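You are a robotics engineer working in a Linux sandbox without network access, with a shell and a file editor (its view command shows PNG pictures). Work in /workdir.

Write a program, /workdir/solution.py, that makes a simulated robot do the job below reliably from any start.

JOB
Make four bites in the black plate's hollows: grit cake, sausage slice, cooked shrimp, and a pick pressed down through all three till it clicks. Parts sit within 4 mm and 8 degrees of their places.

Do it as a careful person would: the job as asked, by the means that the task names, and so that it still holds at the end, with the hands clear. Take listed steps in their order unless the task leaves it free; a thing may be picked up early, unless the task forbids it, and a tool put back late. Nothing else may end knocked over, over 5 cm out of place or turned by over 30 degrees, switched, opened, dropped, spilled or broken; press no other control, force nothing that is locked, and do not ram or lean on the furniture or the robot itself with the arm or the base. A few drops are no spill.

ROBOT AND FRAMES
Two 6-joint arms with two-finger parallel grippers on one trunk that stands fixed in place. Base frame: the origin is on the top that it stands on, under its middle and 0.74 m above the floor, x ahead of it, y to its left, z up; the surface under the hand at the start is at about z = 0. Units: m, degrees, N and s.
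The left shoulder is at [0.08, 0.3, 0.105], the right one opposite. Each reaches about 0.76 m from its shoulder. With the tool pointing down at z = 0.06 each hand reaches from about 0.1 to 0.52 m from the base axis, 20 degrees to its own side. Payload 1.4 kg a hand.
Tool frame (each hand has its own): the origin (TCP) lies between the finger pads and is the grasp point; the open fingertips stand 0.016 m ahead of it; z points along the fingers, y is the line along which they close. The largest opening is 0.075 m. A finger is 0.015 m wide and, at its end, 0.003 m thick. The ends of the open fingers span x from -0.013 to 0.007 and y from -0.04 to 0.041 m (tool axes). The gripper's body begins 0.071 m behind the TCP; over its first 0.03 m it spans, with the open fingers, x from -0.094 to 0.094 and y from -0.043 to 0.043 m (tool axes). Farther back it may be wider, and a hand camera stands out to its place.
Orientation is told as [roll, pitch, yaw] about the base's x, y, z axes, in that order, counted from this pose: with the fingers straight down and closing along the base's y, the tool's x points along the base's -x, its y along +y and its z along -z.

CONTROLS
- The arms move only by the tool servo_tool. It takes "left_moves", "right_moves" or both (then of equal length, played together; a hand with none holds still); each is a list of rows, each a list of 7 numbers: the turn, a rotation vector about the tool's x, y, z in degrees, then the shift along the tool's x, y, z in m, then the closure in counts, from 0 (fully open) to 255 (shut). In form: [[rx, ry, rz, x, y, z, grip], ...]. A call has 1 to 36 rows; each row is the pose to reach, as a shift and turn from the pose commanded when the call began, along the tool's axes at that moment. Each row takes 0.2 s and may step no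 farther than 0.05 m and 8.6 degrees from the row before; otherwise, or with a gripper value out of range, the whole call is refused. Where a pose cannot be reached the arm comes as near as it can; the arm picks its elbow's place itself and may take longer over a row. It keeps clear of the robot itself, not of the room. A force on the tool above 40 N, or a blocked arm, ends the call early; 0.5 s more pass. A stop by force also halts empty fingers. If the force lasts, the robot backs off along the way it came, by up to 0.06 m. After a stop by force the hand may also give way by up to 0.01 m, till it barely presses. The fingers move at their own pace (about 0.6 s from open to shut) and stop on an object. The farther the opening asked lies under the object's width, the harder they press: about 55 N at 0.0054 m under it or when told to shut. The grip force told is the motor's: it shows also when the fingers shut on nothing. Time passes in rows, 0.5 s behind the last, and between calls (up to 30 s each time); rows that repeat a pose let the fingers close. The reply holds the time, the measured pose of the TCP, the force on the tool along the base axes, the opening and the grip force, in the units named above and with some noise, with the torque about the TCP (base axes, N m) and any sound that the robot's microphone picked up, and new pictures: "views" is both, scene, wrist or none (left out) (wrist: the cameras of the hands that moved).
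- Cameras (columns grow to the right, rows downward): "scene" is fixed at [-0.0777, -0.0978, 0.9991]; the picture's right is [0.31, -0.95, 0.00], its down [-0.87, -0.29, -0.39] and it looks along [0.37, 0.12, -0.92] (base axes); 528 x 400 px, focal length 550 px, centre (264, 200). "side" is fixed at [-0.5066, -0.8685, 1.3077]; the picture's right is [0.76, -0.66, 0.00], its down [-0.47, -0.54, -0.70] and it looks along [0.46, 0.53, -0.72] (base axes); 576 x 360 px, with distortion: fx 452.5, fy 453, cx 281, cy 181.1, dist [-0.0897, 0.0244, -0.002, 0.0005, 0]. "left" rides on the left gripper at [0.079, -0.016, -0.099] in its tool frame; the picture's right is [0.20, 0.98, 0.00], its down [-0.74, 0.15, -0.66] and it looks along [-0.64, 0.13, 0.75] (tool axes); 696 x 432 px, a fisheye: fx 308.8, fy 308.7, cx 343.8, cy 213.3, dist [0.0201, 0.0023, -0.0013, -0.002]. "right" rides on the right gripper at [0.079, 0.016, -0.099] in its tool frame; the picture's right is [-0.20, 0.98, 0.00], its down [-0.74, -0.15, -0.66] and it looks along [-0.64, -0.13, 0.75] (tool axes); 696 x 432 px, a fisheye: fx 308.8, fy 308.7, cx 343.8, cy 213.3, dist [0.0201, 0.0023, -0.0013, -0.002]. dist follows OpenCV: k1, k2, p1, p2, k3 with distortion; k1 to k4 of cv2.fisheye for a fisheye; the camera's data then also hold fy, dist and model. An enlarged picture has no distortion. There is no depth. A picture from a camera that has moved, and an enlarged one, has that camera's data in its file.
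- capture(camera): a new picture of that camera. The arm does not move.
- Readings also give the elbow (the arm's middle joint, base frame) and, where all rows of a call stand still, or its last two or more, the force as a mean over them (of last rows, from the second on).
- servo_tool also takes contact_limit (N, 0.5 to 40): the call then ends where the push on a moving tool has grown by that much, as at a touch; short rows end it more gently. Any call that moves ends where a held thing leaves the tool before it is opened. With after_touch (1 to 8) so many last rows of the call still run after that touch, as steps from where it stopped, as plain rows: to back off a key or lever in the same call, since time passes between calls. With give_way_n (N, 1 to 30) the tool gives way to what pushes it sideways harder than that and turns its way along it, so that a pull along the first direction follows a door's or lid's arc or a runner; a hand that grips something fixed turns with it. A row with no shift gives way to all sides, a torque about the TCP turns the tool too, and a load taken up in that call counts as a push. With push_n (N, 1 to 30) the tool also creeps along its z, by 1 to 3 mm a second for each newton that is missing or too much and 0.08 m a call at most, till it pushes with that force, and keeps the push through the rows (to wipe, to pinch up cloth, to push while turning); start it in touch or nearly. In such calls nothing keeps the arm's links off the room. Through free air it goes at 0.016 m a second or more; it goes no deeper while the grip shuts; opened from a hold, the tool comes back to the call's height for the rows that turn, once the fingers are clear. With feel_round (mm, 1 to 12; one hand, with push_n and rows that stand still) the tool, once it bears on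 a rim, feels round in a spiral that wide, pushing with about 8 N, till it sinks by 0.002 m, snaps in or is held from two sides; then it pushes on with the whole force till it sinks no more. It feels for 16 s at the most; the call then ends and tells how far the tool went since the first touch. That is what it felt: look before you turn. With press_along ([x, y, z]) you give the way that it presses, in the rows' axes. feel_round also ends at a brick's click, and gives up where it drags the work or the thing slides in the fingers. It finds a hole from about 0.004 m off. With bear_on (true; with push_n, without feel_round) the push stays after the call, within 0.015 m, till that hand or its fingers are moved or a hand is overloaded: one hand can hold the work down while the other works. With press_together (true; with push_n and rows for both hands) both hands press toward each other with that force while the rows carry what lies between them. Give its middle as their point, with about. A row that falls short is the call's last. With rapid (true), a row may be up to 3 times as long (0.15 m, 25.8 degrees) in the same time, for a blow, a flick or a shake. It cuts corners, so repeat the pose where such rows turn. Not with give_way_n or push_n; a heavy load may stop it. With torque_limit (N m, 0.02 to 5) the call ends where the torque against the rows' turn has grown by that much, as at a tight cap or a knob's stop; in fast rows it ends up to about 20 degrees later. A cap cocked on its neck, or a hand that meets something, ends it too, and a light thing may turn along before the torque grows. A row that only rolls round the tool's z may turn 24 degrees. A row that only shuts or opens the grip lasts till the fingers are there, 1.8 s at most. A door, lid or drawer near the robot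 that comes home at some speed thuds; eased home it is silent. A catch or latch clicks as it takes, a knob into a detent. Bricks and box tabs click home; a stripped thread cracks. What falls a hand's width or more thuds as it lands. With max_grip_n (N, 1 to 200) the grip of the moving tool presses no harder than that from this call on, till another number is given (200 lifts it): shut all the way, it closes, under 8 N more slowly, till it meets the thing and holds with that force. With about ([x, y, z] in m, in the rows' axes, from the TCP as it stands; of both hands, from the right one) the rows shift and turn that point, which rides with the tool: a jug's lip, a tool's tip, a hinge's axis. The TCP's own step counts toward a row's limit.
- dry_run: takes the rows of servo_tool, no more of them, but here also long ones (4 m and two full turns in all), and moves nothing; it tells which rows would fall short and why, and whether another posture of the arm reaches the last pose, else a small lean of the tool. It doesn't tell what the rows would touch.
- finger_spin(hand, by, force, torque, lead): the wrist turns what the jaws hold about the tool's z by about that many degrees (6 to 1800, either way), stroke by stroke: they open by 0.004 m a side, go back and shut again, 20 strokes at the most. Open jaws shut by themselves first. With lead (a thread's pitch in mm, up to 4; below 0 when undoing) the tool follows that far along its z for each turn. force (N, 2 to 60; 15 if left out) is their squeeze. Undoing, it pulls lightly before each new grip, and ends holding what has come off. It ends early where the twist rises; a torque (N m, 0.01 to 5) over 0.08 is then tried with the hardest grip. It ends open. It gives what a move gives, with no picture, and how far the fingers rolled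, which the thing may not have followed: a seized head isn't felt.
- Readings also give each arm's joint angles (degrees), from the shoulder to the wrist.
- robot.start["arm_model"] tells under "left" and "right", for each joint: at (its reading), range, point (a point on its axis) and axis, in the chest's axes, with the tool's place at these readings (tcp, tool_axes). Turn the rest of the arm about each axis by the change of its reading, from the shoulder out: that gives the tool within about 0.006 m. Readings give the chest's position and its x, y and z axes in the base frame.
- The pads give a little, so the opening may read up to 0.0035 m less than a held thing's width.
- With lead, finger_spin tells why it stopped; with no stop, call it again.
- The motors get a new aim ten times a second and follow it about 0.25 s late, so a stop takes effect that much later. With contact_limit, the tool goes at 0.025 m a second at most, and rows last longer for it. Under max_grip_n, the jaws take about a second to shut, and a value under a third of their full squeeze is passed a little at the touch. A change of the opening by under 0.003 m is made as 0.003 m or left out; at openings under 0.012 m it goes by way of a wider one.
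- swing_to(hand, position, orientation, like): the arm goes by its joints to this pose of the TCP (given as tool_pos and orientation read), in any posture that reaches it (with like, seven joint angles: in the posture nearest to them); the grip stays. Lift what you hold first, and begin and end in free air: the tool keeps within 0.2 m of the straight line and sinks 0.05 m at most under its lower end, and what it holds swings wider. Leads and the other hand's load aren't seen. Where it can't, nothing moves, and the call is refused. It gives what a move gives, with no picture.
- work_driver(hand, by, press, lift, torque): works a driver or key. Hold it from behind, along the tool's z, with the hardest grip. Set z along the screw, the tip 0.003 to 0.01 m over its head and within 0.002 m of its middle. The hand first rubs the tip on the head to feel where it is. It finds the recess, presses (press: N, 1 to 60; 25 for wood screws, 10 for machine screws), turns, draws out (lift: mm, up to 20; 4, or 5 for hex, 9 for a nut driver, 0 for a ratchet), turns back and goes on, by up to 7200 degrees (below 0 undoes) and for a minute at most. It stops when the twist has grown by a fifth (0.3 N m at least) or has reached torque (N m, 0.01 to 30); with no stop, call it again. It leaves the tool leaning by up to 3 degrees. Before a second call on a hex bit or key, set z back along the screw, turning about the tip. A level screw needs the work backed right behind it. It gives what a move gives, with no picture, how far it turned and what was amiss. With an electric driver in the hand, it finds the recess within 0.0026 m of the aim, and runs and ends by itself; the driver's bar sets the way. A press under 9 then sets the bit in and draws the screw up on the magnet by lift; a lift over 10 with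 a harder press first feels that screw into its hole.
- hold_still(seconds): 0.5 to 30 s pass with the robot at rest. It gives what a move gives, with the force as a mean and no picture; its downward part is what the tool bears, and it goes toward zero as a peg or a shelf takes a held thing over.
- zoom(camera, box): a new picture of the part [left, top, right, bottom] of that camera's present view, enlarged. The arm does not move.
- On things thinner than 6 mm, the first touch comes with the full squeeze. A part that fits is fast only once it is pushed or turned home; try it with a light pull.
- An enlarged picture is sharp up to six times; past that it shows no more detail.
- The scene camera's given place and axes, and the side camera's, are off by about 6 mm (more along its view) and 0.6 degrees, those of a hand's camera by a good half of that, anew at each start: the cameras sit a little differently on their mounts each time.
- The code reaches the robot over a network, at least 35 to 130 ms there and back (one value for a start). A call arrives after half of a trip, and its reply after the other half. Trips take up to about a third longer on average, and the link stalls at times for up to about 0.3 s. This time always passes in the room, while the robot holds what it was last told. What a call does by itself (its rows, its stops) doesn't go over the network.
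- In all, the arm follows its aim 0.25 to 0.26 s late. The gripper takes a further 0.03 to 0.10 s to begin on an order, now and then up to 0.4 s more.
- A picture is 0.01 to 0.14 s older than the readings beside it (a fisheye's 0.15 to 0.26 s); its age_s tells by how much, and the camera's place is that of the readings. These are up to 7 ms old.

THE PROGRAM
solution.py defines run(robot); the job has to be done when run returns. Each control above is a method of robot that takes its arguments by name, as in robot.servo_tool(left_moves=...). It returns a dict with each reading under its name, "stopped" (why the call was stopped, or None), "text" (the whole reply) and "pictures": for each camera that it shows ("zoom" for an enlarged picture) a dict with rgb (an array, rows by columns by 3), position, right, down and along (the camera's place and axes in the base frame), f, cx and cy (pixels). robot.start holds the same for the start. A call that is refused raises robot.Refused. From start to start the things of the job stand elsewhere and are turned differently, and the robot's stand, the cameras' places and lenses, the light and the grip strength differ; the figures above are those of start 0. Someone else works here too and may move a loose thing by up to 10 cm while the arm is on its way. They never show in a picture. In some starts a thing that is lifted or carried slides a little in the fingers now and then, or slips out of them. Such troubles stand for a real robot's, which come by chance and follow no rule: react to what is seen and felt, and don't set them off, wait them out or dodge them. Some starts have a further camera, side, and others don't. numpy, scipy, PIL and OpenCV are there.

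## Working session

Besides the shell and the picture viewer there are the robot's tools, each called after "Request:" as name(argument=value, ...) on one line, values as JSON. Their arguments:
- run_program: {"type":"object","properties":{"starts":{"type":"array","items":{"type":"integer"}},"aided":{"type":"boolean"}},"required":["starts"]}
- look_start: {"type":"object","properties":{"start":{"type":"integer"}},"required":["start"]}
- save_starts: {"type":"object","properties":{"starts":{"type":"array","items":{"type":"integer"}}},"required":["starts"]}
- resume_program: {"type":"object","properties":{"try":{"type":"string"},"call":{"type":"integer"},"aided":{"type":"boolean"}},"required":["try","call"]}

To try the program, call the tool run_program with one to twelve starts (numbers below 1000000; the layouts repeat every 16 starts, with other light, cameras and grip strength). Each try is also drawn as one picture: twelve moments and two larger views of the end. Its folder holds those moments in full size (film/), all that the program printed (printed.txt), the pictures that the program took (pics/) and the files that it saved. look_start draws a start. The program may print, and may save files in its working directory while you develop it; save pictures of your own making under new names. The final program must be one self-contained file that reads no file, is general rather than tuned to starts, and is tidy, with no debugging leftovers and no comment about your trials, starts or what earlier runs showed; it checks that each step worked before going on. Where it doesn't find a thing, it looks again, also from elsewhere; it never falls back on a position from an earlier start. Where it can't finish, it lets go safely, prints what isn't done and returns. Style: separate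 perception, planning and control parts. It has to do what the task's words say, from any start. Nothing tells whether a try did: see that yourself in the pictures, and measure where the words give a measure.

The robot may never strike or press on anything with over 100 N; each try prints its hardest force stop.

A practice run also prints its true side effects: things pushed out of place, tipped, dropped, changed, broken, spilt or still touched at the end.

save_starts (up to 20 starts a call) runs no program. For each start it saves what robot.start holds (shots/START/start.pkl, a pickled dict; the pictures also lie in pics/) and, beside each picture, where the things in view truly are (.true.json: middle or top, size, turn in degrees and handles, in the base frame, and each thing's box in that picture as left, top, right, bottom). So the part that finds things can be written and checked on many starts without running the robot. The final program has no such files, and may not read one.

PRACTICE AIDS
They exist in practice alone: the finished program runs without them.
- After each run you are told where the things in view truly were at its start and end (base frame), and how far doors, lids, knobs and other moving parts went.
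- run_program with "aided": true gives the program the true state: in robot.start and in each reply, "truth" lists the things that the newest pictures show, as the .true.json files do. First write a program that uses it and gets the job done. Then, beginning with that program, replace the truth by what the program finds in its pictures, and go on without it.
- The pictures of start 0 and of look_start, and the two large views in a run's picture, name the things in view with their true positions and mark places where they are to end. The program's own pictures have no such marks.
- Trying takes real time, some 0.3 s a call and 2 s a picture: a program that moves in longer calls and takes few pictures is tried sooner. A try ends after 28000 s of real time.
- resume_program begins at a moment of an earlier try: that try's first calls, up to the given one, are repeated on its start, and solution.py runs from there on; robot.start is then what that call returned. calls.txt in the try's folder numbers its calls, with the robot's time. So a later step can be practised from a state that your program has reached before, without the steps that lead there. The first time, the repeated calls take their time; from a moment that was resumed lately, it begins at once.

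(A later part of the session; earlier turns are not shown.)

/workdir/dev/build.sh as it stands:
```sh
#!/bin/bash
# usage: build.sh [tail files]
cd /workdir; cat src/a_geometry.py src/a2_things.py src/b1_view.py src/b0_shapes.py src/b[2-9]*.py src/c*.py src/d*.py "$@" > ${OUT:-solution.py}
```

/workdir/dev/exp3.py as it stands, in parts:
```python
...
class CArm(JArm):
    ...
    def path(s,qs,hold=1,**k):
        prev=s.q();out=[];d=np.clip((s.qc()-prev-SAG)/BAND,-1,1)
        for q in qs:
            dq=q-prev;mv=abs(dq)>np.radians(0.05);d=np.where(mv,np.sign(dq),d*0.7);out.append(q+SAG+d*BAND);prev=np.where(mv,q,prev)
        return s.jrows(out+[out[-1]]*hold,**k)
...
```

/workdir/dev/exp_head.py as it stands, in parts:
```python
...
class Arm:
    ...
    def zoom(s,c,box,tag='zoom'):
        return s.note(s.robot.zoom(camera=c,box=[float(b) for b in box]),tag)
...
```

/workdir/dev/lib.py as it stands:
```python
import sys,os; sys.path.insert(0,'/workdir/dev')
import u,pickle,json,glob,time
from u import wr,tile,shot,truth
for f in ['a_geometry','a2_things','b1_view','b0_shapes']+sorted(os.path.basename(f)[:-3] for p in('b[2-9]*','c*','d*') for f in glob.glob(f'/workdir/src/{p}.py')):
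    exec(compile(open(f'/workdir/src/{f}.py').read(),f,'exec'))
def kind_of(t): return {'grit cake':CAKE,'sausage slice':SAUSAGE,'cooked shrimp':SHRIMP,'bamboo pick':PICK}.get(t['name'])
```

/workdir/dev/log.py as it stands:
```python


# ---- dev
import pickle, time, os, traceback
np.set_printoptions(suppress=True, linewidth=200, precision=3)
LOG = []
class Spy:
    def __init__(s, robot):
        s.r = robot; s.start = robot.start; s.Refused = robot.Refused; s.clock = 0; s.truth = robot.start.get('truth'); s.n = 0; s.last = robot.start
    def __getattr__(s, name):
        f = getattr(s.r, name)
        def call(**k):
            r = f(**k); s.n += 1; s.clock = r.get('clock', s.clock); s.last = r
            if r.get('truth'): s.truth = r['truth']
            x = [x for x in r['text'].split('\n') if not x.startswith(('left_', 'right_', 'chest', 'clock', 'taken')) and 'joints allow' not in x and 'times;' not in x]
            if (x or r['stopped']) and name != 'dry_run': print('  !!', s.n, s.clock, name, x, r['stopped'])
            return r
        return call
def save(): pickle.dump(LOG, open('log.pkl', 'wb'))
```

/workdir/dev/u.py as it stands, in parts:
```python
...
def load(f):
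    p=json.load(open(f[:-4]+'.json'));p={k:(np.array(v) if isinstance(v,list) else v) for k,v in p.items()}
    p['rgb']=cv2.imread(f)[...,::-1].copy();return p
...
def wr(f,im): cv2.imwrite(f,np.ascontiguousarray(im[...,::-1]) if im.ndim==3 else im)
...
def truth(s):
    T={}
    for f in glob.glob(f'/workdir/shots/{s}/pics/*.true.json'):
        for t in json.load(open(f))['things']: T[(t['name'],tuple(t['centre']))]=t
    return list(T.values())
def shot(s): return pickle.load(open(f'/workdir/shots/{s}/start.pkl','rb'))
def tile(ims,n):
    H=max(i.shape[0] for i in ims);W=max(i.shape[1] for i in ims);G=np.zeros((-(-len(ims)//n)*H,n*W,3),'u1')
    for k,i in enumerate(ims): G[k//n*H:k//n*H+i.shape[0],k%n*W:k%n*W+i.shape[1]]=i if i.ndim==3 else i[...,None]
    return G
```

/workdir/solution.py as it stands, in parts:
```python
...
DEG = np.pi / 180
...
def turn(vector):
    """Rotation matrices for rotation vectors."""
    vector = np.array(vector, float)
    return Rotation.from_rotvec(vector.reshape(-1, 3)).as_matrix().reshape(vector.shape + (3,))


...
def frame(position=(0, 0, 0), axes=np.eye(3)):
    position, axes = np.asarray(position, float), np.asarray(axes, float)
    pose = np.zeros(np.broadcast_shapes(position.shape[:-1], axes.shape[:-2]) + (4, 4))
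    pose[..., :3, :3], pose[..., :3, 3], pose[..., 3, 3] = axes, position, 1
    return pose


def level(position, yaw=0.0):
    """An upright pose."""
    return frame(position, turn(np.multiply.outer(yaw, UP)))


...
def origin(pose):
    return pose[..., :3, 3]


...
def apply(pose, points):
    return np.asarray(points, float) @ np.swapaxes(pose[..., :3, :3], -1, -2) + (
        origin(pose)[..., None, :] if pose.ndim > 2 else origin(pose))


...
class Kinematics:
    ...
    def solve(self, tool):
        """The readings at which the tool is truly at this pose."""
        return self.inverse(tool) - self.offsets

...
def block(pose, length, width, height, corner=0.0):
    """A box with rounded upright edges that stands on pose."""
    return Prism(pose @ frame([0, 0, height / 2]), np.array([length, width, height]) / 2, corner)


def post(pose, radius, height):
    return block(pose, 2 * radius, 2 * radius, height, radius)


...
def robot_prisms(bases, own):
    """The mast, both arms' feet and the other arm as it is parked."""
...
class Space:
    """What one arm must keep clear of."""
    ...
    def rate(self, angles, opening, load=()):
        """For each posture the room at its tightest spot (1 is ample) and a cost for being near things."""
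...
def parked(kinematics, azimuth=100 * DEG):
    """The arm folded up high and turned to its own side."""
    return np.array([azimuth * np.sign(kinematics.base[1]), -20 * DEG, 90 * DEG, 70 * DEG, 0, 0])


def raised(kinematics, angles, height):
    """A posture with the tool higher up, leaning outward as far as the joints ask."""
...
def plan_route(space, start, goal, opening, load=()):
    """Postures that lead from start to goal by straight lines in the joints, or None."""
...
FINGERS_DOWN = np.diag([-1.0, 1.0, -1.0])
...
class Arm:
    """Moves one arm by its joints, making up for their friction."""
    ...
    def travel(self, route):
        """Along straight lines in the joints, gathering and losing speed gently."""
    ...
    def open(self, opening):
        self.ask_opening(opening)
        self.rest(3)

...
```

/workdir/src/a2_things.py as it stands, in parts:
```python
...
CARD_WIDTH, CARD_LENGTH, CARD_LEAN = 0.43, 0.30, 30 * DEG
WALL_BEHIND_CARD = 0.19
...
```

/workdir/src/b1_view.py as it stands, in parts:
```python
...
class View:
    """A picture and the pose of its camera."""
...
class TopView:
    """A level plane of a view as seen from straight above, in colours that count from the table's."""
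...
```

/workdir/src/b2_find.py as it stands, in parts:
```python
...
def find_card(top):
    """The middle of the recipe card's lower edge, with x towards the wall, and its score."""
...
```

View /workdir/start0/pics/000_scene.png

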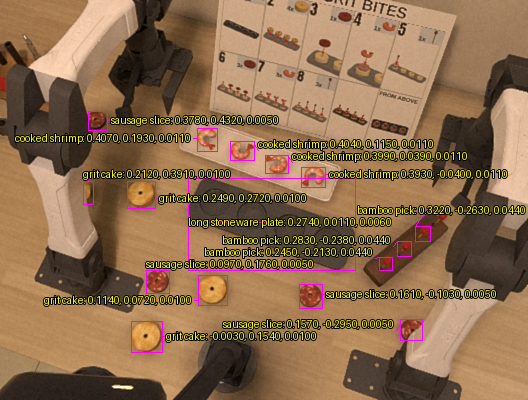

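```bash
cd /workdir; cat > tmp/t2.py <<'E'
import sys; sys.path.insert(0,"/workdir/dev")
from lib import *
import collections
S=collections.defaultdict(list)
for s in range(48):
    for t in truth(s): S[t['name']].append(t['size'])
for k,v in S.items():
    v=np.array(v);print(k,len(v),v.min(0),v.max(0))
print(truth(0)[:3])
P=[]
for s in range(16):
    T=truth(s);pl=[t for t in T if 'plate' in t['name']][0]
    print(s,np.round(pl['centre'],2)[:2],round(pl['yaw']),{n[:3]:[tuple(np.round(t['centre'][:2],2).tolist()) for t in T if n in t['name']] for n in('cake','sausage')},'side' in shot(s)['pictures'])
E
python tmp/t2.py; cat tmp/fit1.py tmp/fit2.py
```

```text
long stoneware plate 48 [0.324 0.092 0.012] [0.324 0.092 0.012]
grit cake 192 [0.052 0.052 0.02 ] [0.052 0.052 0.02 ]
sausage slice 192 [0.042 0.04  0.01 ] [0.042 0.04  0.01 ]
cooked shrimp 192 [0.043 0.047 0.015] [0.043 0.047 0.015]
bamboo pick 144 [0.014 0.014 0.078] [0.014 0.014 0.078]
[{'name': 'long stoneware plate', 'centre': [0.274, 0.011, 0.006], 'size': [0.324, 0.092, 0.012], 'yaw': -92.0, 'tilt': 0, 'foot_top_z': [0.0, 0.012], 'box': [8, -133, 233, 61]}, {'name': 'grit cake', 'centre': [0.212, 0.391, 0.01], 'size': [0.052, 0.052, 0.02], 'yaw': 170.0, 'tilt': 0, 'foot_top_z': [0.0, 0.02], 'box': [496, -122, 629, -17]}, {'name': 'sausage slice', 'centre': [0.097, 0.176, 0.005], 'size': [0.042, 0.04, 0.01], 'yaw': -150.0, 'tilt': 0, 'foot_top_z': [0.0, 0.01]}]
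0 [0.27 0.01] -92 {'cak': [(0.21, 0.39), (0.11, 0.07), (0.25, 0.27), (-0.0, 0.15)], 'sau': [(0.1, 0.18), (0.38, 0.43), (0.16, -0.1), (0.16, -0.3)]} True
1 [ 0.27 -0.08] -92 {'cak': [(0.06, 0.15), (0.28, 0.25), (0.4, 0.16), (0.14, 0.04)], 'sau': [(0.39, 0.28), (0.48, 0.25), (0.13, -0.07), (0.14, -0.16)]} True
2 [0.31 0.22] 85 {'cak': [(0.33, 0.46), (0.11, 0.49), (0.16, 0.17), (0.16, 0.34)], 'sau': [(0.41, 0.5), (0.5, 0.57), (0.16, 0.25), (0.25, -0.03)]} True
3 [0.2  0.02] -87 {'cak': [(0.34, 0.36), (0.19, 0.34), (0.07, 0.14), (0.32, 0.46)], 'sau': [(0.5, 0.32), (0.19, 0.24), (0.09, 0.05), (0.01, -0.1)]} True
4 [ 0.29 -0.16] -91 {'cak': [(0.46, 0.16), (0.08, -0.11), (0.61, 0.1), (0.34, 0.18)], 'sau': [(0.09, 0.03), (0.34, 0.06), (0.26, -0.57), (0.62, -0.48)]} True
5 [0.31 0.08] -94 {'cak': [(0.48, 0.52), (0.3, 0.41), (0.4, 0.39), (0.19, 0.36)], 'sau': [(0.16, 0.23), (0.49, 0.4), (0.2, -0.01), (0.54, -0.21)]} True
6 [0.32 0.12] -87 {'cak': [(0.35, 0.47), (0.51, 0.36), (0.18, 0.29), (0.39, 0.38)], 'sau': [(0.21, 0.14), (0.43, 0.53), (0.17, 0.04), (0.16, -0.15)]} True
7 [0.32 0.06] -89 {'cak': [(0.15, -0.04), (0.31, 0.28), (0.34, 0.39), (0.19, 0.06)], 'sau': [(0.53, 0.36), (0.2, 0.31), (0.42, -0.28), (0.23, -0.09)]} True
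8 [0.27 0.05] -91 {'cak': [(0.18, 0.14), (0.38, 0.37), (0.31, 0.28), (0.22, 0.26)], 'sau': [(0.11, 0.18), (0.53, 0.32), (0.32, -0.31), (0.11, 0.06)]} True
9 [0.32 0.14] -93 {'cak': [(0.27, 0.39), (0.32, 0.48), (0.13, 0.18), (0.21, 0.48)], 'sau': [(0.41, 0.36), (0.6, 0.39), (0.21, 0.04), (0.46, -0.26)]} True
10 [0.31 0.1 ] -91 {'cak': [(0.12, 0.06), (0.61, 0.38), (0.21, 0.2), (0.3, 0.36)], 'sau': [(0.5, 0.37), (0.37, 0.44), (0.14, -0.17), (0.18, -0.04)]} True
11 [ 0.3  -0.12] -91 {'cak': [(0.07, 0.12), (0.46, 0.22), (0.19, -0.14), (0.17, 0.21)], 'sau': [(0.26, 0.2), (0.36, 0.32), (0.13, -0.38), (0.43, -0.5)]} True
12 [0.2  0.05] 122 {'cak': [(0.2, 0.28), (0.4, 0.48), (0.38, 0.34), (0.6, 0.36)], 'sau': [(0.52, 0.36), (0.28, 0.46), (0.53, -0.19), (0.17, -0.16)]} True
13 [ 0.29 -0.12] -86 {'cak': [(0.2, 0.25), (0.11, 0.13), (0.2, 0.15), (0.48, 0.33)], 'sau': [(0.31, 0.13), (0.41, 0.26), (0.24, -0.38), (0.18, -0.07)]} True
14 [0.33 0.04] -89 {'cak': [(0.07, 0.13), (0.47, 0.26), (0.2, 0.1), (0.29, 0.29)], 'sau': [(0.56, 0.27), (0.39, 0.32), (0.06, -0.12), (0.37, -0.35)]} True
15 [0.2  0.08] -84 {'cak': [(0.06, 0.46), (0.24, 0.44), (0.3, 0.36), (0.35, 0.53)], 'sau': [(-0.03, 0.32), (0.56, 0.39), (0.07, 0.12), (0.21, -0.22)]} True
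import sys; sys.path.insert(0,'/workdir/dev')
from u import *
from scipy.optimize import least_squares
L=pickle.load(open('runs/004_start0/log.pkl','rb'))
obs=[(l['h'],l['r']) for l in L if l['tag']=='go' and l['r'].get('pictures')]
def outline(a=0.162,b=0.046,r=0.02,step=0.004):
    P=[];N=[]
    for sx,sy,a0 in((1,1,0),(-1,1,90),(-1,-1,180),(1,-1,270)):
        for t in np.radians(a0+np.linspace(0,90,9)):
            n=np.array([np.cos(t),np.sin(t)]);P.append([sx*(a-r),sy*(b-r)]+r*n);N.append(n)
    for s in(1,-1):
        for x in np.arange(-a+r+step,a-r,step):P.append([x,s*b]);N.append([0,s])
        for y in np.arange(-b+r+step,b-r,step):P.append([s*a,y]);N.append([s,0])
    return np.array(P),np.array(N,float)
a=np.radians(-92);Rz=np.array([[np.cos(a),-np.sin(a)],[np.sin(a),np.cos(a)]]);C=np.array([0.274,0.011])
P2,N2=outline();P2=P2@Rz.T+C;N2=N2@Rz.T
t=np.linspace(0,2*np.pi,48,endpoint=False);cn=np.c_[np.cos(t),np.sin(t)]
HP=np.vstack([C+Rz@[x,0]+0.0295*cn for x in(-.117,-.039,.039,.117)]);HN=np.vstack([cn]*4)
def moved(pic,x):
    q=dict(pic);R=Rot.from_rotvec(x[:3]).as_matrix()
    for k in('right','down','along'):q[k]=R@pic[k]
    q['position']=pic['position']+x[3:6];return q
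def search(img,uv,n,Ln,sg):
    ts=np.arange(-Ln-4,Ln+4.1,0.5)
    m=(uv[:,None]+ts[None,:,None]*n[:,None]-OFF).astype('f4')
    pr=cv2.remap(img,m[...,0],m[...,1],cv2.INTER_LINEAR,borderValue=np.nan)
    from scipy.ndimage import gaussian_filter1d as g
    d=g(pr,sg*2,axis=1,order=1)*2;d[:,:8]=0;d[:,-8:]=0;d=np.nan_to_num(d)
    i=d.argmax(1).clip(1,len(ts)-2);k=np.arange(len(i));y0,y1,y2=d[k,i-1],d[k,i],d[k,i+1]
    return ts[i]+0.25*(y0-y2)/np.minimum(y0-2*y1+y2,-1e-9),y1
OFF=0.5
out=[];vis=[]
for h,r in obs:
    pic=r['pictures'][h];im=pic['rgb'].astype('f4')
    lum=im.mean(2);ch=cv2.GaussianBlur(np.log((im[...,0]+8)/(im[...,2]+8)),(0,0),1)
    bad=np.zeros(lum.shape,bool);bad[345:]=1
    yy,xx=np.mgrid[:432,:696];bad|=np.hypot(xx-344,yy-213)>335
    fm=np.zeros(lum.shape,np.uint8)
    for poly in([[262,150],[278,150],[258,360],[130,360],[135,290]],[[420,180],[440,180],[550,350],[400,360]]):
        poly=np.array(poly)
        if h=='right':poly[:,0]=690-poly[:,0]
        cv2.fillPoly(fm,[poly],1)
    bad|=fm>0
    if r[h+'_opening']<0.07: continue
    ch[bad]=np.nan;lum[bad]=np.nan
    x=np.zeros(6)
    for it,Ln in enumerate([40,30,20,12,8,5,4,3,2,2]):
        q=moved(pic,x)
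        far=((P2-q['position'][:2])*N2).sum(1)>0
        P=np.c_[P2,np.where(far,0.012,0.0)];N=np.c_[N2,0*N2[:,0]]
        sets=[(P,N,ch if it<6 else lum)]
        if it>=7: sets=[(P[far],N[far],lum),(np.c_[HP,0*HP[:,0]+0.012],np.c_[HN,0*HP[:,0]],lum)]
        A=[]
        for P,N,img in sets:
            uv=project(q,P);T=project(q,P+1e-4*np.cross([0,0,1],N))-uv;n=np.c_[T[:,1],-T[:,0]];n/=np.linalg.norm(n,axis=1)[:,None]
            n*=np.sign(((project(q,P+1e-4*N)-uv)*n).sum(1))[:,None]
            d,s=search(img,uv,n,Ln,1.5 if it<6 else 0.8);ok=s>(0.03 if img is ch else 2.5)
            A.append((P[ok],(uv+d[:,None]*n)[ok],n[ok]))
        P,U,n=[np.vstack(z) for z in zip(*A)]
        f=lambda x:np.r_[((project(moved(pic,x),P)-U)*n).sum(1)/max(Ln/8,.3),x[:3]/0.06,x[3:]/0.012]
        s=least_squares(f,x,loss='cauchy',x_scale=[1,1,1,.1,.1,.1]);x=s.x
    q=moved(pic,x);Rt=rpy2R(r[h+'_orientation']);tcp=np.array(r[h+'_tool_pos'])
    dt=q['position']+Rot.from_rotvec(x[:3]).apply(tcp-pic['position'])-tcp
    print(h,len(P),'med %.2f'%np.median(abs(s.fun[:-6])*.3),'rot',np.degrees(x[:3]).round(1),'tool-rot',np.degrees(Rt.T@x[:3]).round(1),'cam',(x[3:]*1e3).round(1),'tcp',(dt*1e3).round(1),np.round(r[h+'_joint angles']))
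    out.append((h,r,x,len(P)))
    v=pic['rgb'].copy()
    for p in project(q,np.vstack([np.c_[P2,0*P2[:,0]+.012],np.c_[HP,0*HP[:,0]+.012]])):
        if abs(p).max()<2000:cv2.circle(v,(int(p[0]),int(p[1])),1,(0,255,0),-1)
    vis.append(v[:300])
pickle.dump(out,open('tmp/fit1.pkl','wb'))
wr('tmp/a.png',np.vstack([np.hstack(vis[i:i+2]) for i in(0,2,16,18)]))
import sys; sys.path.insert(0,'/workdir/dev')
from u import *
from scipy.optimize import least_squares
np.set_printoptions(suppress=True,linewidth=200)
O=pickle.load(open('tmp/fit1.pkl','rb'));st=pickle.load(open('shots/0/start.pkl','rb'))
LG=pickle.load(open('runs/004_start0/log.pkl','rb'))
for h in('left','right'):
    K=Kin(st,h);D=[]
    for hh,r,x,n in O:
        if hh!=h or n<160:continue
        q=np.radians(r[h+'_joint angles'])[J];p,R,_=K.fk(q);tp=np.array(r[h+'_tool_pos']);tR=rpy2R(r[h+'_orientation'])
        pic=r['pictures'][h];Rc=np.c_[pic['right'],pic['down'],pic['along']]
        print('fk-err',((p-tp)*1e3).round(1),Rot.from_matrix(R@tR.T).as_rotvec(degrees=True).round(2),'cam in tool',(tR.T@(pic['position']-tp)*1e3).round(1))
        D.append((q,tp,tR,pic['position'],Rc,x))
    def f(z):
        res=[]
        for q,tp,tR,pc,Rc,x in D:
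            p0,R0_,_=K.fk(q);p1,R1,_=K.fk(q+z[:6]);dR=R1@R0_.T
            c=p1+dR@(pc-p0+tR@z[6:9]);rv=Rot.from_matrix(dR).as_rotvec()+tR@z[9:12]
            c=c+np.r_[z[12:14],0]+np.cross([0,0,z[14]],c-[.274,.011,0]);rv=rv+[0,0,z[14]]
            # compare at a point on the plate
            la=Rc[:,2]*0.15
            res.append(np.r_[(c-pc-x[3:]+np.cross(rv-x[:3],la))/0.0005,(rv-x[:3])/np.radians(0.25)])
        return np.r_[np.ravel(res),z[:6]/np.radians(2),z[6:9]/0.003,z[9:12]/np.radians(.3),z[12:14]/0.0005,z[14]/np.radians(.3)]
    s=least_squares(f,np.zeros(15),x_scale=0.01);z=s.x
    print(h,'dq',np.degrees(z[:6]).round(2),'mount',(z[6:9]*1e3).round(1),np.degrees(z[9:12]).round(2),(z[12:14]*1e3).round(1),np.degrees(z[14]).round(2))
    print((s.fun[:6*len(D)].reshape(-1,6)*[.5,.5,.5,.25,.25,.25]).round(2))
    q=D[0][0];print('tcp shift',((K.fk(q+z[:6])[0]-K.fk(q)[0])*1e3).round(1))
```

```bash
cd /workdir; cat > tmp/run.py <<'E'
def gripR(yaw,lean): return turn([0,0,yaw*DEG])@turn([0,-lean*DEG,0])@FINGERS_DOWN
def run(robot):
    robot=Spy(robot);rng=np.random.default_rng(0)
    A={h:Arm(robot,h) for h in('left','right')};bases=[a.kinematics.base for a in A.values()]
    T=list({(t['name'],tuple(t['centre'])):t for t in robot.truth}.values())
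    LOG.append(dict(tag='start',start=robot.start))
    for a in A.values():
        K=a.kinematics;up=a.angles.copy();up[1:4]=parked(K)[1:4]
        a.travel([a.angles,*raised(K,a.angles,0.07),up,parked(K)])
    pic=robot.capture(camera='scene')['pictures']['scene'];LOG.append(dict(tag='scene',pic=pic,truth=robot.truth))
    T=list({(t['name'],tuple(t['centre'])):t for t in T+robot.truth}.values())
    v=View(pic);top=TopView(v,0.0);card,cs=find_card(top);print('card',origin(card),cs)
    pl=[t for t in T if 'plate' in t['name']][0];plate=level([*pl['centre'][:2],0],pl['yaw']*DEG)
    pr=[block(card@frame([0.01,0,0],turn([0,CARD_LEAN,0])),0.04,CARD_WIDTH+0.04,CARD_LENGTH),block(card@frame([WALL_BEHIND_CARD+0.5,0,0]),1,3,1)]
    pr+=[post(frame([*t['centre'][:2],0]),0.075 if 'pick' in t['name'] else 0.035,t['foot_top_z'][1]+0.02) for t in T]
    pr+=[block(card@frame([0,0.7,0]),0.45,0.45,0.1)]
    for h,a in A.items():
        K=a.kinematics;sp=Space(K,pr+robot_prisms(bases,K.base))
        jobs=[('plate',apply(plate,[rng.uniform(-.12,.12),0,0.012]),rng.uniform(0.07,0.16)) for _ in range(12)]
        parts=[t for t in T if 'plate' not in t['name'] and np.hypot(*(t['centre']-K.base)[:2])<0.5]
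        parts.sort(key=lambda t:np.arctan2(*(t['centre']-K.base)[1::-1]))
        jobs+=[(t['name'],np.array([*t['centre'][:2],t['foot_top_z'][1]]),d) for t in parts for d in(0.075,0.055)]
        for k,(name,p,d) in enumerate(jobs):
            az=np.arctan2(*(p-K.base)[1::-1])/DEG
            Rs=np.array([turn([0,0,az*DEG])@turn([0,-rng.uniform(-10,30)*DEG,0])@turn([rng.uniform(-1,1)*(20 if name=='plate' else 0)*DEG,0,0])@gripR(rng.uniform(-90,90),0) for _ in range(40)])
            Q=K.solve(frame(p-d*Rs[:,:,2],Rs));room,_=sp.rate(Q,0.075);ok=np.flatnonzero(room>0.99)
            if not len(ok): continue
            route=plan_route(sp,a.angles,Q[ok[0]],0.075)
            if route is None: continue
            try: a.travel(route)
            except Setback as e: print(e);continue
            rep=robot.last
            LOG.append(dict(tag=name,h=h,p=p,angles=a.angles,way=a.way.copy(),reply=rep,fish=robot.capture(camera=h)['pictures'][h],zoom=robot.zoom(camera=h,box=[200,20,500,320])['pictures']['zoom']))
            T=list({(t['name'],tuple(t['centre'])):t for t in T+robot.truth}.values())
        a.travel(plan_route(sp,a.angles,parked(K),0.075))
    LOG.append(dict(tag='truth',T=T));save();print(len(LOG),robot.clock)
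E
dev/build.sh dev/log.py tmp/run.py; python -c "import ast;ast.parse(open('solution.py').read())"
```

```text
(no output)
```

Request:
run_program(starts=[0,1,7], aided=true)

```text
start 0: the program ran to its end; ended at 233 s after 187 calls; force stops 0; side effects: none; picture: runs/017_start0/film.png
truly, at the start (base frame, m): long stoneware plate middle [0.274, 0.011, 0.006], turned -92.0 degrees; grit cake middle [0.212, 0.391, 0.01], turned 170.0 degrees; sausage slice middle [0.097, 0.176, 0.005], turned -150.0 degrees; cooked shrimp middle [0.407, 0.193, 0.011], turned -83.0 degrees; grit cake middle [0.114, 0.072, 0.01], turned 99.0 degrees; sausage slice middle [0.378, 0.432, 0.005], turned -38.0 degrees; cooked shrimp middle [0.404, 0.115, 0.011], turned 7.0 degrees; grit cake middle [0.249, 0.272, 0.01], turned -54.0 degrees; sausage slice middle [0.161, -0.103, 0.005], turned -109.0 degrees; cooked shrimp middle [0.399, 0.039, 0.011], turned 122.0 degrees; grit cake middle [-0.003, 0.154, 0.01], turned -169.0 degrees; sausage slice middle [0.157, -0.295, 0.005], turned -13.0 degrees; cooked shrimp middle [0.393, -0.04, 0.011], turned -163.0 degrees; bamboo pick middle [0.245, -0.213, 0.044], turned -123.0 degrees; bamboo pick middle [0.283, -0.238, 0.044], turned -123.0 degrees; bamboo pick middle [0.322, -0.263, 0.044], turned -123.0 degrees
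truly, at the end (base frame, m): long stoneware plate middle [0.274, 0.011, 0.006], turned -92.0 degrees; grit cake middle [0.212, 0.391, 0.01], turned 170.0 degrees; sausage slice middle [0.097, 0.176, 0.005], turned -150.0 degrees; cooked shrimp middle [0.407, 0.193, 0.011], turned -83.0 degrees; grit cake middle [0.114, 0.072, 0.01], turned 99.0 degrees; sausage slice middle [0.378, 0.432, 0.005], turned -38.0 degrees; cooked shrimp middle [0.404, 0.115, 0.011], turned 7.0 degrees; grit cake middle [0.249, 0.272, 0.01], turned -54.0 degrees; sausage slice middle [0.161, -0.103, 0.005], turned -109.0 degrees; cooked shrimp middle [0.399, 0.039, 0.011], turned 122.0 degrees; grit cake middle [-0.003, 0.154, 0.01], turned -169.0 degrees; sausage slice middle [0.157, -0.295, 0.005], turned -13.0 degrees; cooked shrimp middle [0.393, -0.04, 0.011], turned -163.0 degrees; bamboo pick middle [0.245, -0.213, 0.044], turned -123.0 degrees; bamboo pick middle [0.283, -0.238, 0.044], turned -123.0 degrees; bamboo pick middle [0.322, -0.263, 0.044], turned -123.0 degrees
card [0.487 0.002 0.   ] 0.8807169198989868
63 232.6

start 1: the program ran to its end; ended at 260 s after 196 calls; force stops 0; side effects: none; picture: runs/017_start1/film.png
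truly, at the start (base frame, m): long stoneware plate middle [0.271, -0.075, 0.006], turned -92.0 degrees; grit cake middle [0.065, 0.146, 0.01], turned -45.0 degrees; sausage slice middle [0.392, 0.276, 0.005], turned -129.0 degrees; cooked shrimp middle [0.406, 0.034, 0.011], turned -75.0 degrees; grit cake middle [0.284, 0.254, 0.01], turned 34.0 degrees; sausage slice middle [0.477, 0.253, 0.005], turned -11.0 degrees; cooked shrimp middle [0.415, -0.044, 0.011], turned 15.0 degrees; grit cake middle [0.405, 0.159, 0.01], turned 113.0 degrees; sausage slice middle [0.13, -0.066, 0.005], turned -106.0 degrees; cooked shrimp middle [0.421, -0.12, 0.011], turned 130.0 degrees; grit cake middle [0.137, 0.037, 0.01], turned -50.0 degrees; sausage slice middle [0.137, -0.161, 0.005], turned -157.0 degrees; cooked shrimp middle [0.428, -0.198, 0.011], turned -155.0 degrees; bamboo pick middle [0.245, -0.339, 0.044], turned -98.0 degrees; bamboo pick middle [0.291, -0.345, 0.044], turned -98.0 degrees; bamboo pick middle [0.337, -0.352, 0.044], turned -98.0 degrees
truly, at the end (base frame, m): long stoneware plate middle [0.271, -0.075, 0.006], turned -92.0 degrees; grit cake middle [0.065, 0.146, 0.01], turned -45.0 degrees; sausage slice middle [0.392, 0.276, 0.005], turned -129.0 degrees; cooked shrimp middle [0.406, 0.034, 0.011], turned -75.0 degrees; grit cake middle [0.284, 0.254, 0.01], turned 34.0 degrees; sausage slice middle [0.477, 0.253, 0.005], turned -11.0 degrees; cooked shrimp middle [0.415, -0.044, 0.011], turned 15.0 degrees; grit cake middle [0.405, 0.159, 0.01], turned 113.0 degrees; sausage slice middle [0.13, -0.066, 0.005], turned -106.0 degrees; cooked shrimp middle [0.421, -0.12, 0.011], turned 130.0 degrees; grit cake middle [0.137, 0.037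, 0.01], turned -50.0 degrees; sausage slice middle [0.137, -0.161, 0.005], turned -157.0 degrees; cooked shrimp middle [0.428, -0.198, 0.011], turned -155.0 degrees; bamboo pick middle [0.245, -0.339, 0.044], turned -98.0 degrees; bamboo pick middle [0.291, -0.345, 0.044], turned -98.0 degrees; bamboo pick middle [0.337, -0.352, 0.044], turned -98.0 degrees
card [ 0.484 -0.06   0.   ] 0.833716869354248
66 260.1

start 7: the program ran to its end; ended at 267 s after 181 calls; force stops 0; side effects: none; picture: runs/017_start7/film.png
truly, at the start (base frame, m): long stoneware plate middle [0.322, 0.063, 0.006], turned -89.0 degrees; grit cake middle [0.151, -0.035, 0.01], turned -152.0 degrees; sausage slice middle [0.528, 0.365, 0.005], turned 17.0 degrees; cooked shrimp middle [0.481, 0.205, 0.011], turned -81.0 degrees; grit cake middle [0.306, 0.277, 0.01], turned 116.0 degrees; sausage slice middle [0.196, 0.311, 0.005], turned 53.0 degrees; cooked shrimp middle [0.48, 0.127, 0.011], turned 9.0 degrees; grit cake middle [0.341, 0.39, 0.01], turned -118.0 degrees; sausage slice middle [0.42, -0.279, 0.005], turned -79.0 degrees; cooked shrimp middle [0.479, 0.05, 0.011], turned 124.0 degrees; grit cake middle [0.19, 0.057, 0.01], turned 135.0 degrees; sausage slice middle [0.233, -0.092, 0.005], turned -77.0 degrees; cooked shrimp middle [0.476, -0.028, 0.011], turned -161.0 degrees; bamboo pick middle [0.36, -0.173, 0.044], turned -104.0 degrees; bamboo pick middle [0.405, -0.185, 0.044], turned -104.0 degrees; bamboo pick middle [0.449, -0.196, 0.044], turned -104.0 degrees
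truly, at the end (base frame, m): long stoneware plate middle [0.322, 0.063, 0.006], turned -89.0 degrees; grit cake middle [0.151, -0.035, 0.01], turned -152.0 degrees; sausage slice middle [0.528, 0.365, 0.005], turned 17.0 degrees; cooked shrimp middle [0.481, 0.205, 0.011], turned -81.0 degrees; grit cake middle [0.306, 0.277, 0.01], turned 116.0 degrees; sausage slice middle [0.196, 0.311, 0.005], turned 53.0 degrees; cooked shrimp middle [0.48, 0.127, 0.011], turned 9.0 degrees; grit cake middle [0.341, 0.39, 0.01], turned -118.0 degrees; sausage slice middle [0.42, -0.279, 0.005], turned -79.0 degrees; cooked shrimp middle [0.479, 0.05, 0.011], turned 124.0 degrees; grit cake middle [0.19, 0.057, 0.01], turned 135.0 degrees; sausage slice middle [0.233, -0.092, 0.005], turned -77.0 degrees; cooked shrimp middle [0.476, -0.028, 0.011], turned -161.0 degrees; bamboo pick middle [0.36, -0.173, 0.044], turned -104.0 degrees; bamboo pick middle [0.405, -0.185, 0.044], turned -104.0 degrees; bamboo pick middle [0.449, -0.196, 0.044], turned -104.0 degrees
card [0.559 0.072 0.   ] 0.8850077390670776
61 266.6
```

```bash
cd /workdir; cat > tmp/t2.py <<'E'
import sys; sys.path.insert(0,"/workdir/dev")
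from lib import *
ims=[]
for s in(0,1,7):
    L=pickle.load(open(f'runs/017_start{s}/log.pkl','rb'))
    ims.append(L[1]['pic']['rgb'])
    print([ (l['h'][0],l['tag'][:5]) for l in L[2:-1]][:70:4])
wr('tmp/a.png',tile(ims,3))
L=pickle.load(open(f'runs/017_start1/log.pkl','rb'))
Z=[l for l in L[2:-1]]
wr('tmp/b.png',tile([cv2.resize(l['zoom']['rgb'],None,fx=.4,fy=.4,interpolation=cv2.INTER_AREA) for l in Z[6::2][:28]],7))
E
python tmp/t2.py
```

```text
[('l', 'plate'), ('l', 'plate'), ('l', 'plate'), ('l', 'grit '), ('l', 'sausa'), ('l', 'cooke'), ('l', 'cooke'), ('l', 'grit '), ('l', 'grit '), ('r', 'plate'), ('r', 'plate'), ('r', 'plate'), ('r', 'bambo'), ('r', 'cooke'), ('r', 'sausa')]
[('l', 'plate'), ('l', 'plate'), ('l', 'plate'), ('l', 'grit '), ('l', 'sausa'), ('l', 'cooke'), ('l', 'grit '), ('l', 'sausa'), ('r', 'plate'), ('r', 'plate'), ('r', 'plate'), ('r', 'bambo'), ('r', 'bambo'), ('r', 'cooke'), ('r', 'cooke'), ('r', 'sausa')]
[('l', 'plate'), ('l', 'plate'), ('l', 'plate'), ('l', 'grit '), ('l', 'grit '), ('l', 'cooke'), ('l', 'grit '), ('l', 'sausa'), ('r', 'plate'), ('r', 'plate'), ('r', 'plate'), ('r', 'bambo'), ('r', 'bambo'), ('r', 'sausa'), ('r', 'grit ')]
```

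View /workdir/tmp/a.png

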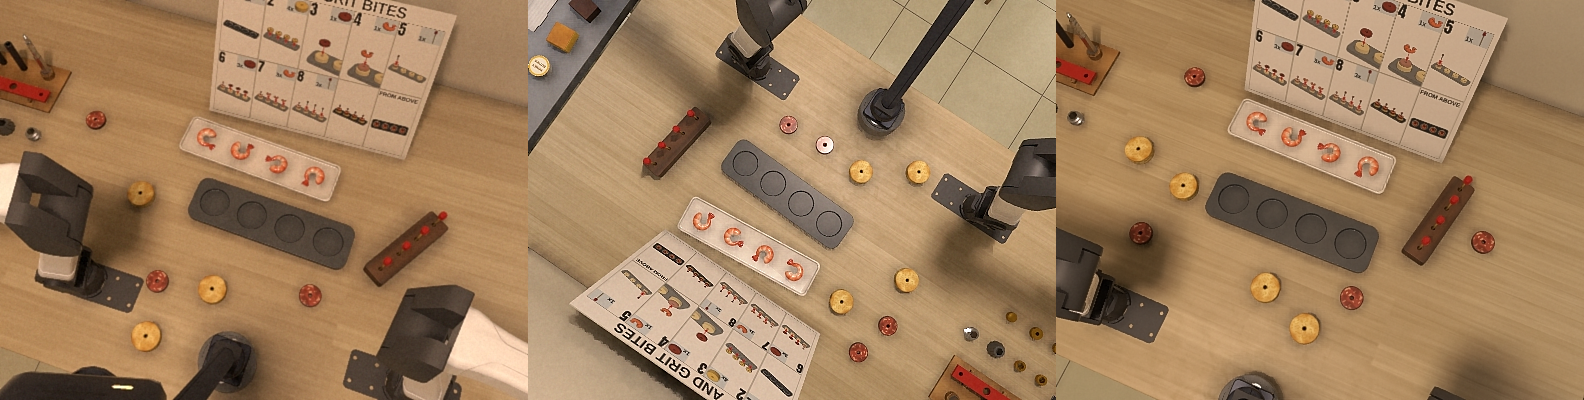

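View /workdir/tmp/b.png

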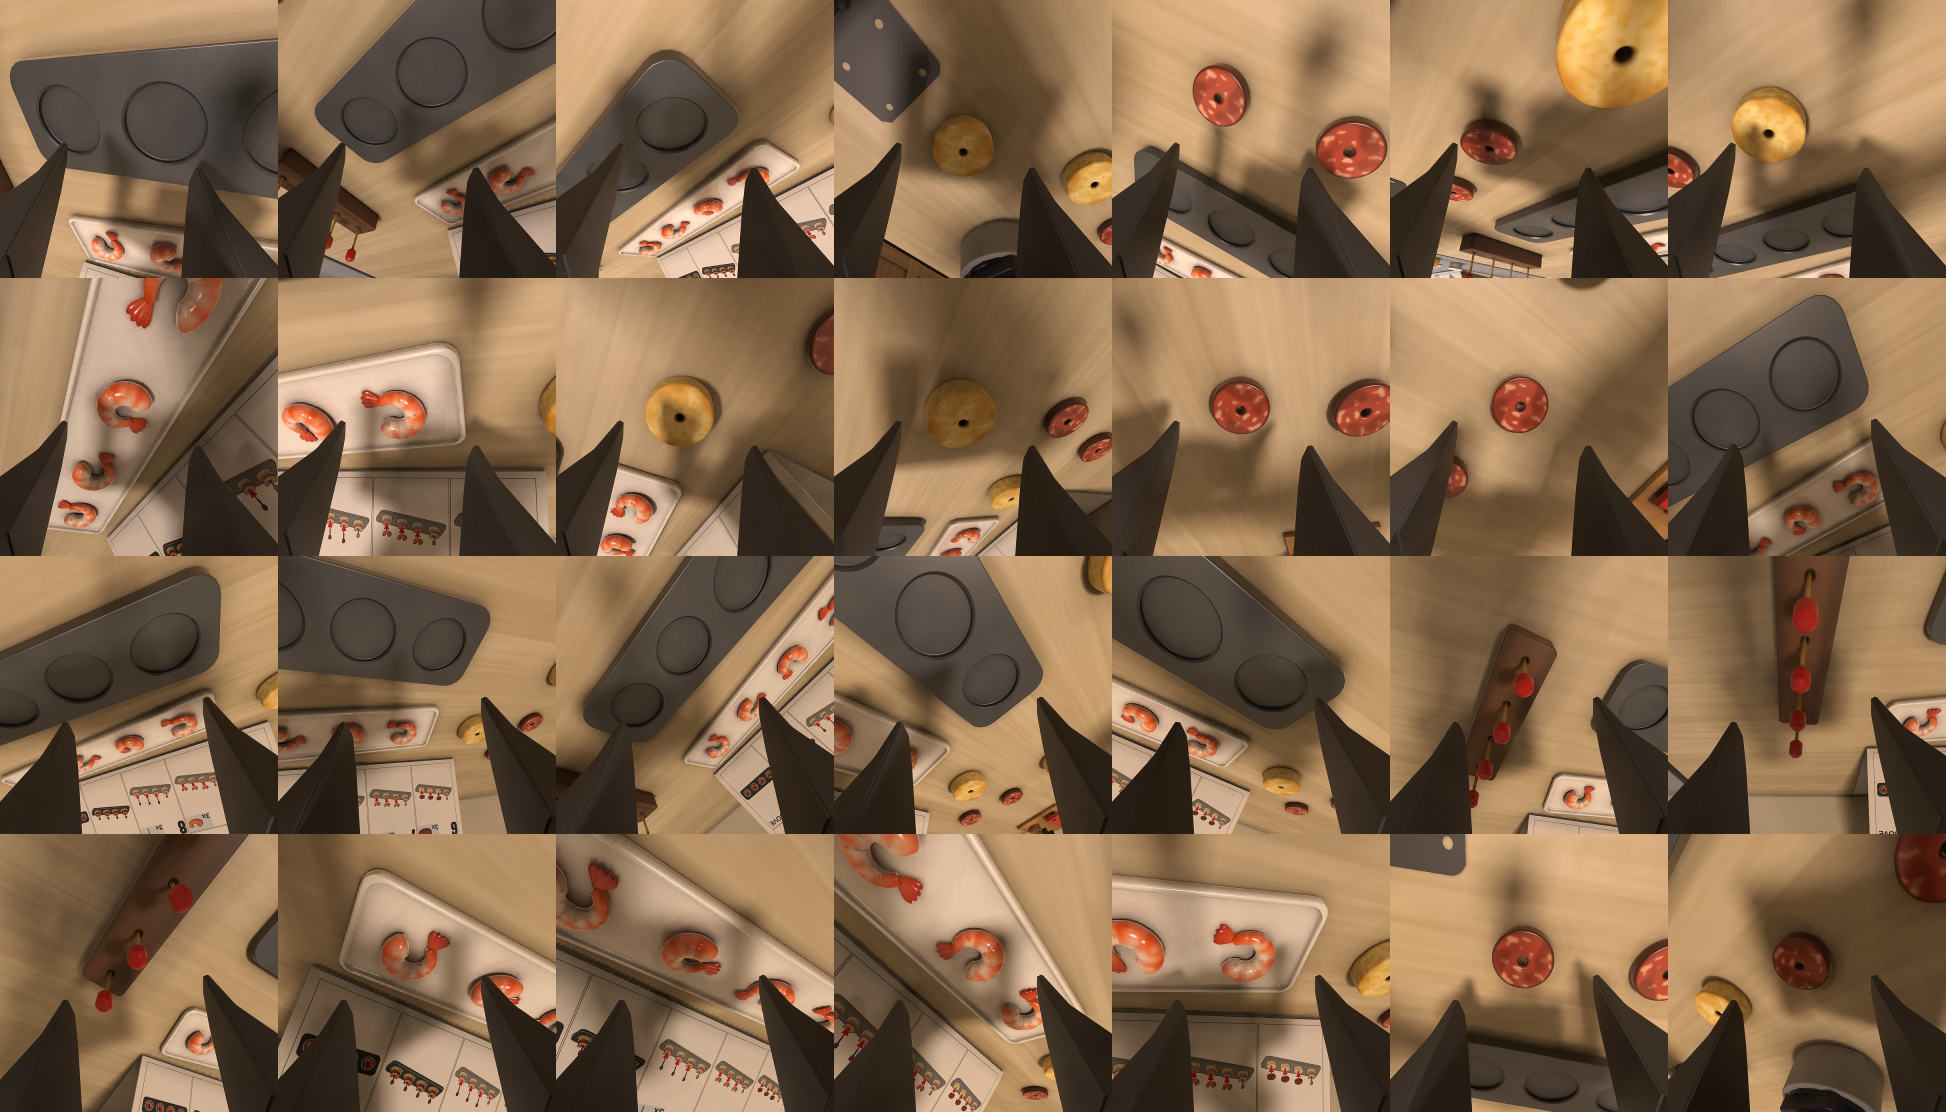

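```bash
cd /workdir; cat > tmp/t2.py <<'E'
import sys; sys.path.insert(0,"/workdir/dev")
from lib import *
ims=[]
for h in('left','right'):
  for s in(0,1,7):
    L=pickle.load(open(f'runs/017_start{s}/log.pkl','rb'))
    Z=np.array([l['zoom']['rgb'] for l in L[2:-1] if l['h']==h]);m=np.percentile(Z,75,axis=0)
    ims.append((255*(m[300:]/255)**0.6).astype('u1'));z=[l for l in L[2:-1] if l['h']==h][0];print(z['zoom']['f'],z['zoom']['cx'],z['zoom']['cy'],z['reply'][h+'_opening'])
wr('tmp/a.png',tile(ims,3))
print({k:v for k,v in z['zoom'].items() if k!='rgb'});print({k:v for k,v in z['fish'].items() if k!='rgb'})
ims=[]
for h in('left','right'):
    Z=np.array([shot(s)['pictures'][h]['rgb'] for s in range(48)]);ims.append((255*(Z.mean(0)/255)**0.6).astype('u1'))
wr('tmp/b.png',tile(ims,2))
E
python tmp/t2.py
```

```text
570.6 330.5 461.8 0.0749
570.6 330.5 461.8 0.075
570.6 330.5 461.8 0.075
570.6 330.5 461.8 0.0749
570.6 330.5 461.8 0.075
570.6 330.5 461.8 0.075
{'position': array([0.161, 0.123, 0.157]), 'right': array([0.444, 0.773, 0.453]), 'down': array([ 0.223, -0.585,  0.78 ]), 'along': array([ 0.868, -0.245, -0.432]), 'f': 570.6, 'cx': 330.5, 'cy': 461.8, 'age_s': 0.256}
{'position': array([0.161, 0.123, 0.157]), 'right': array([0.444, 0.773, 0.453]), 'down': array([ 0.223, -0.585,  0.78 ]), 'along': array([ 0.868, -0.245, -0.432]), 'f': 308.8, 'cx': 343.8, 'cy': 213.3, 'fy': 308.7, 'dist': array([ 0.02 ,  0.002, -0.001, -0.002]), 'model': 'fisheye', 'age_s': 0.226}
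```

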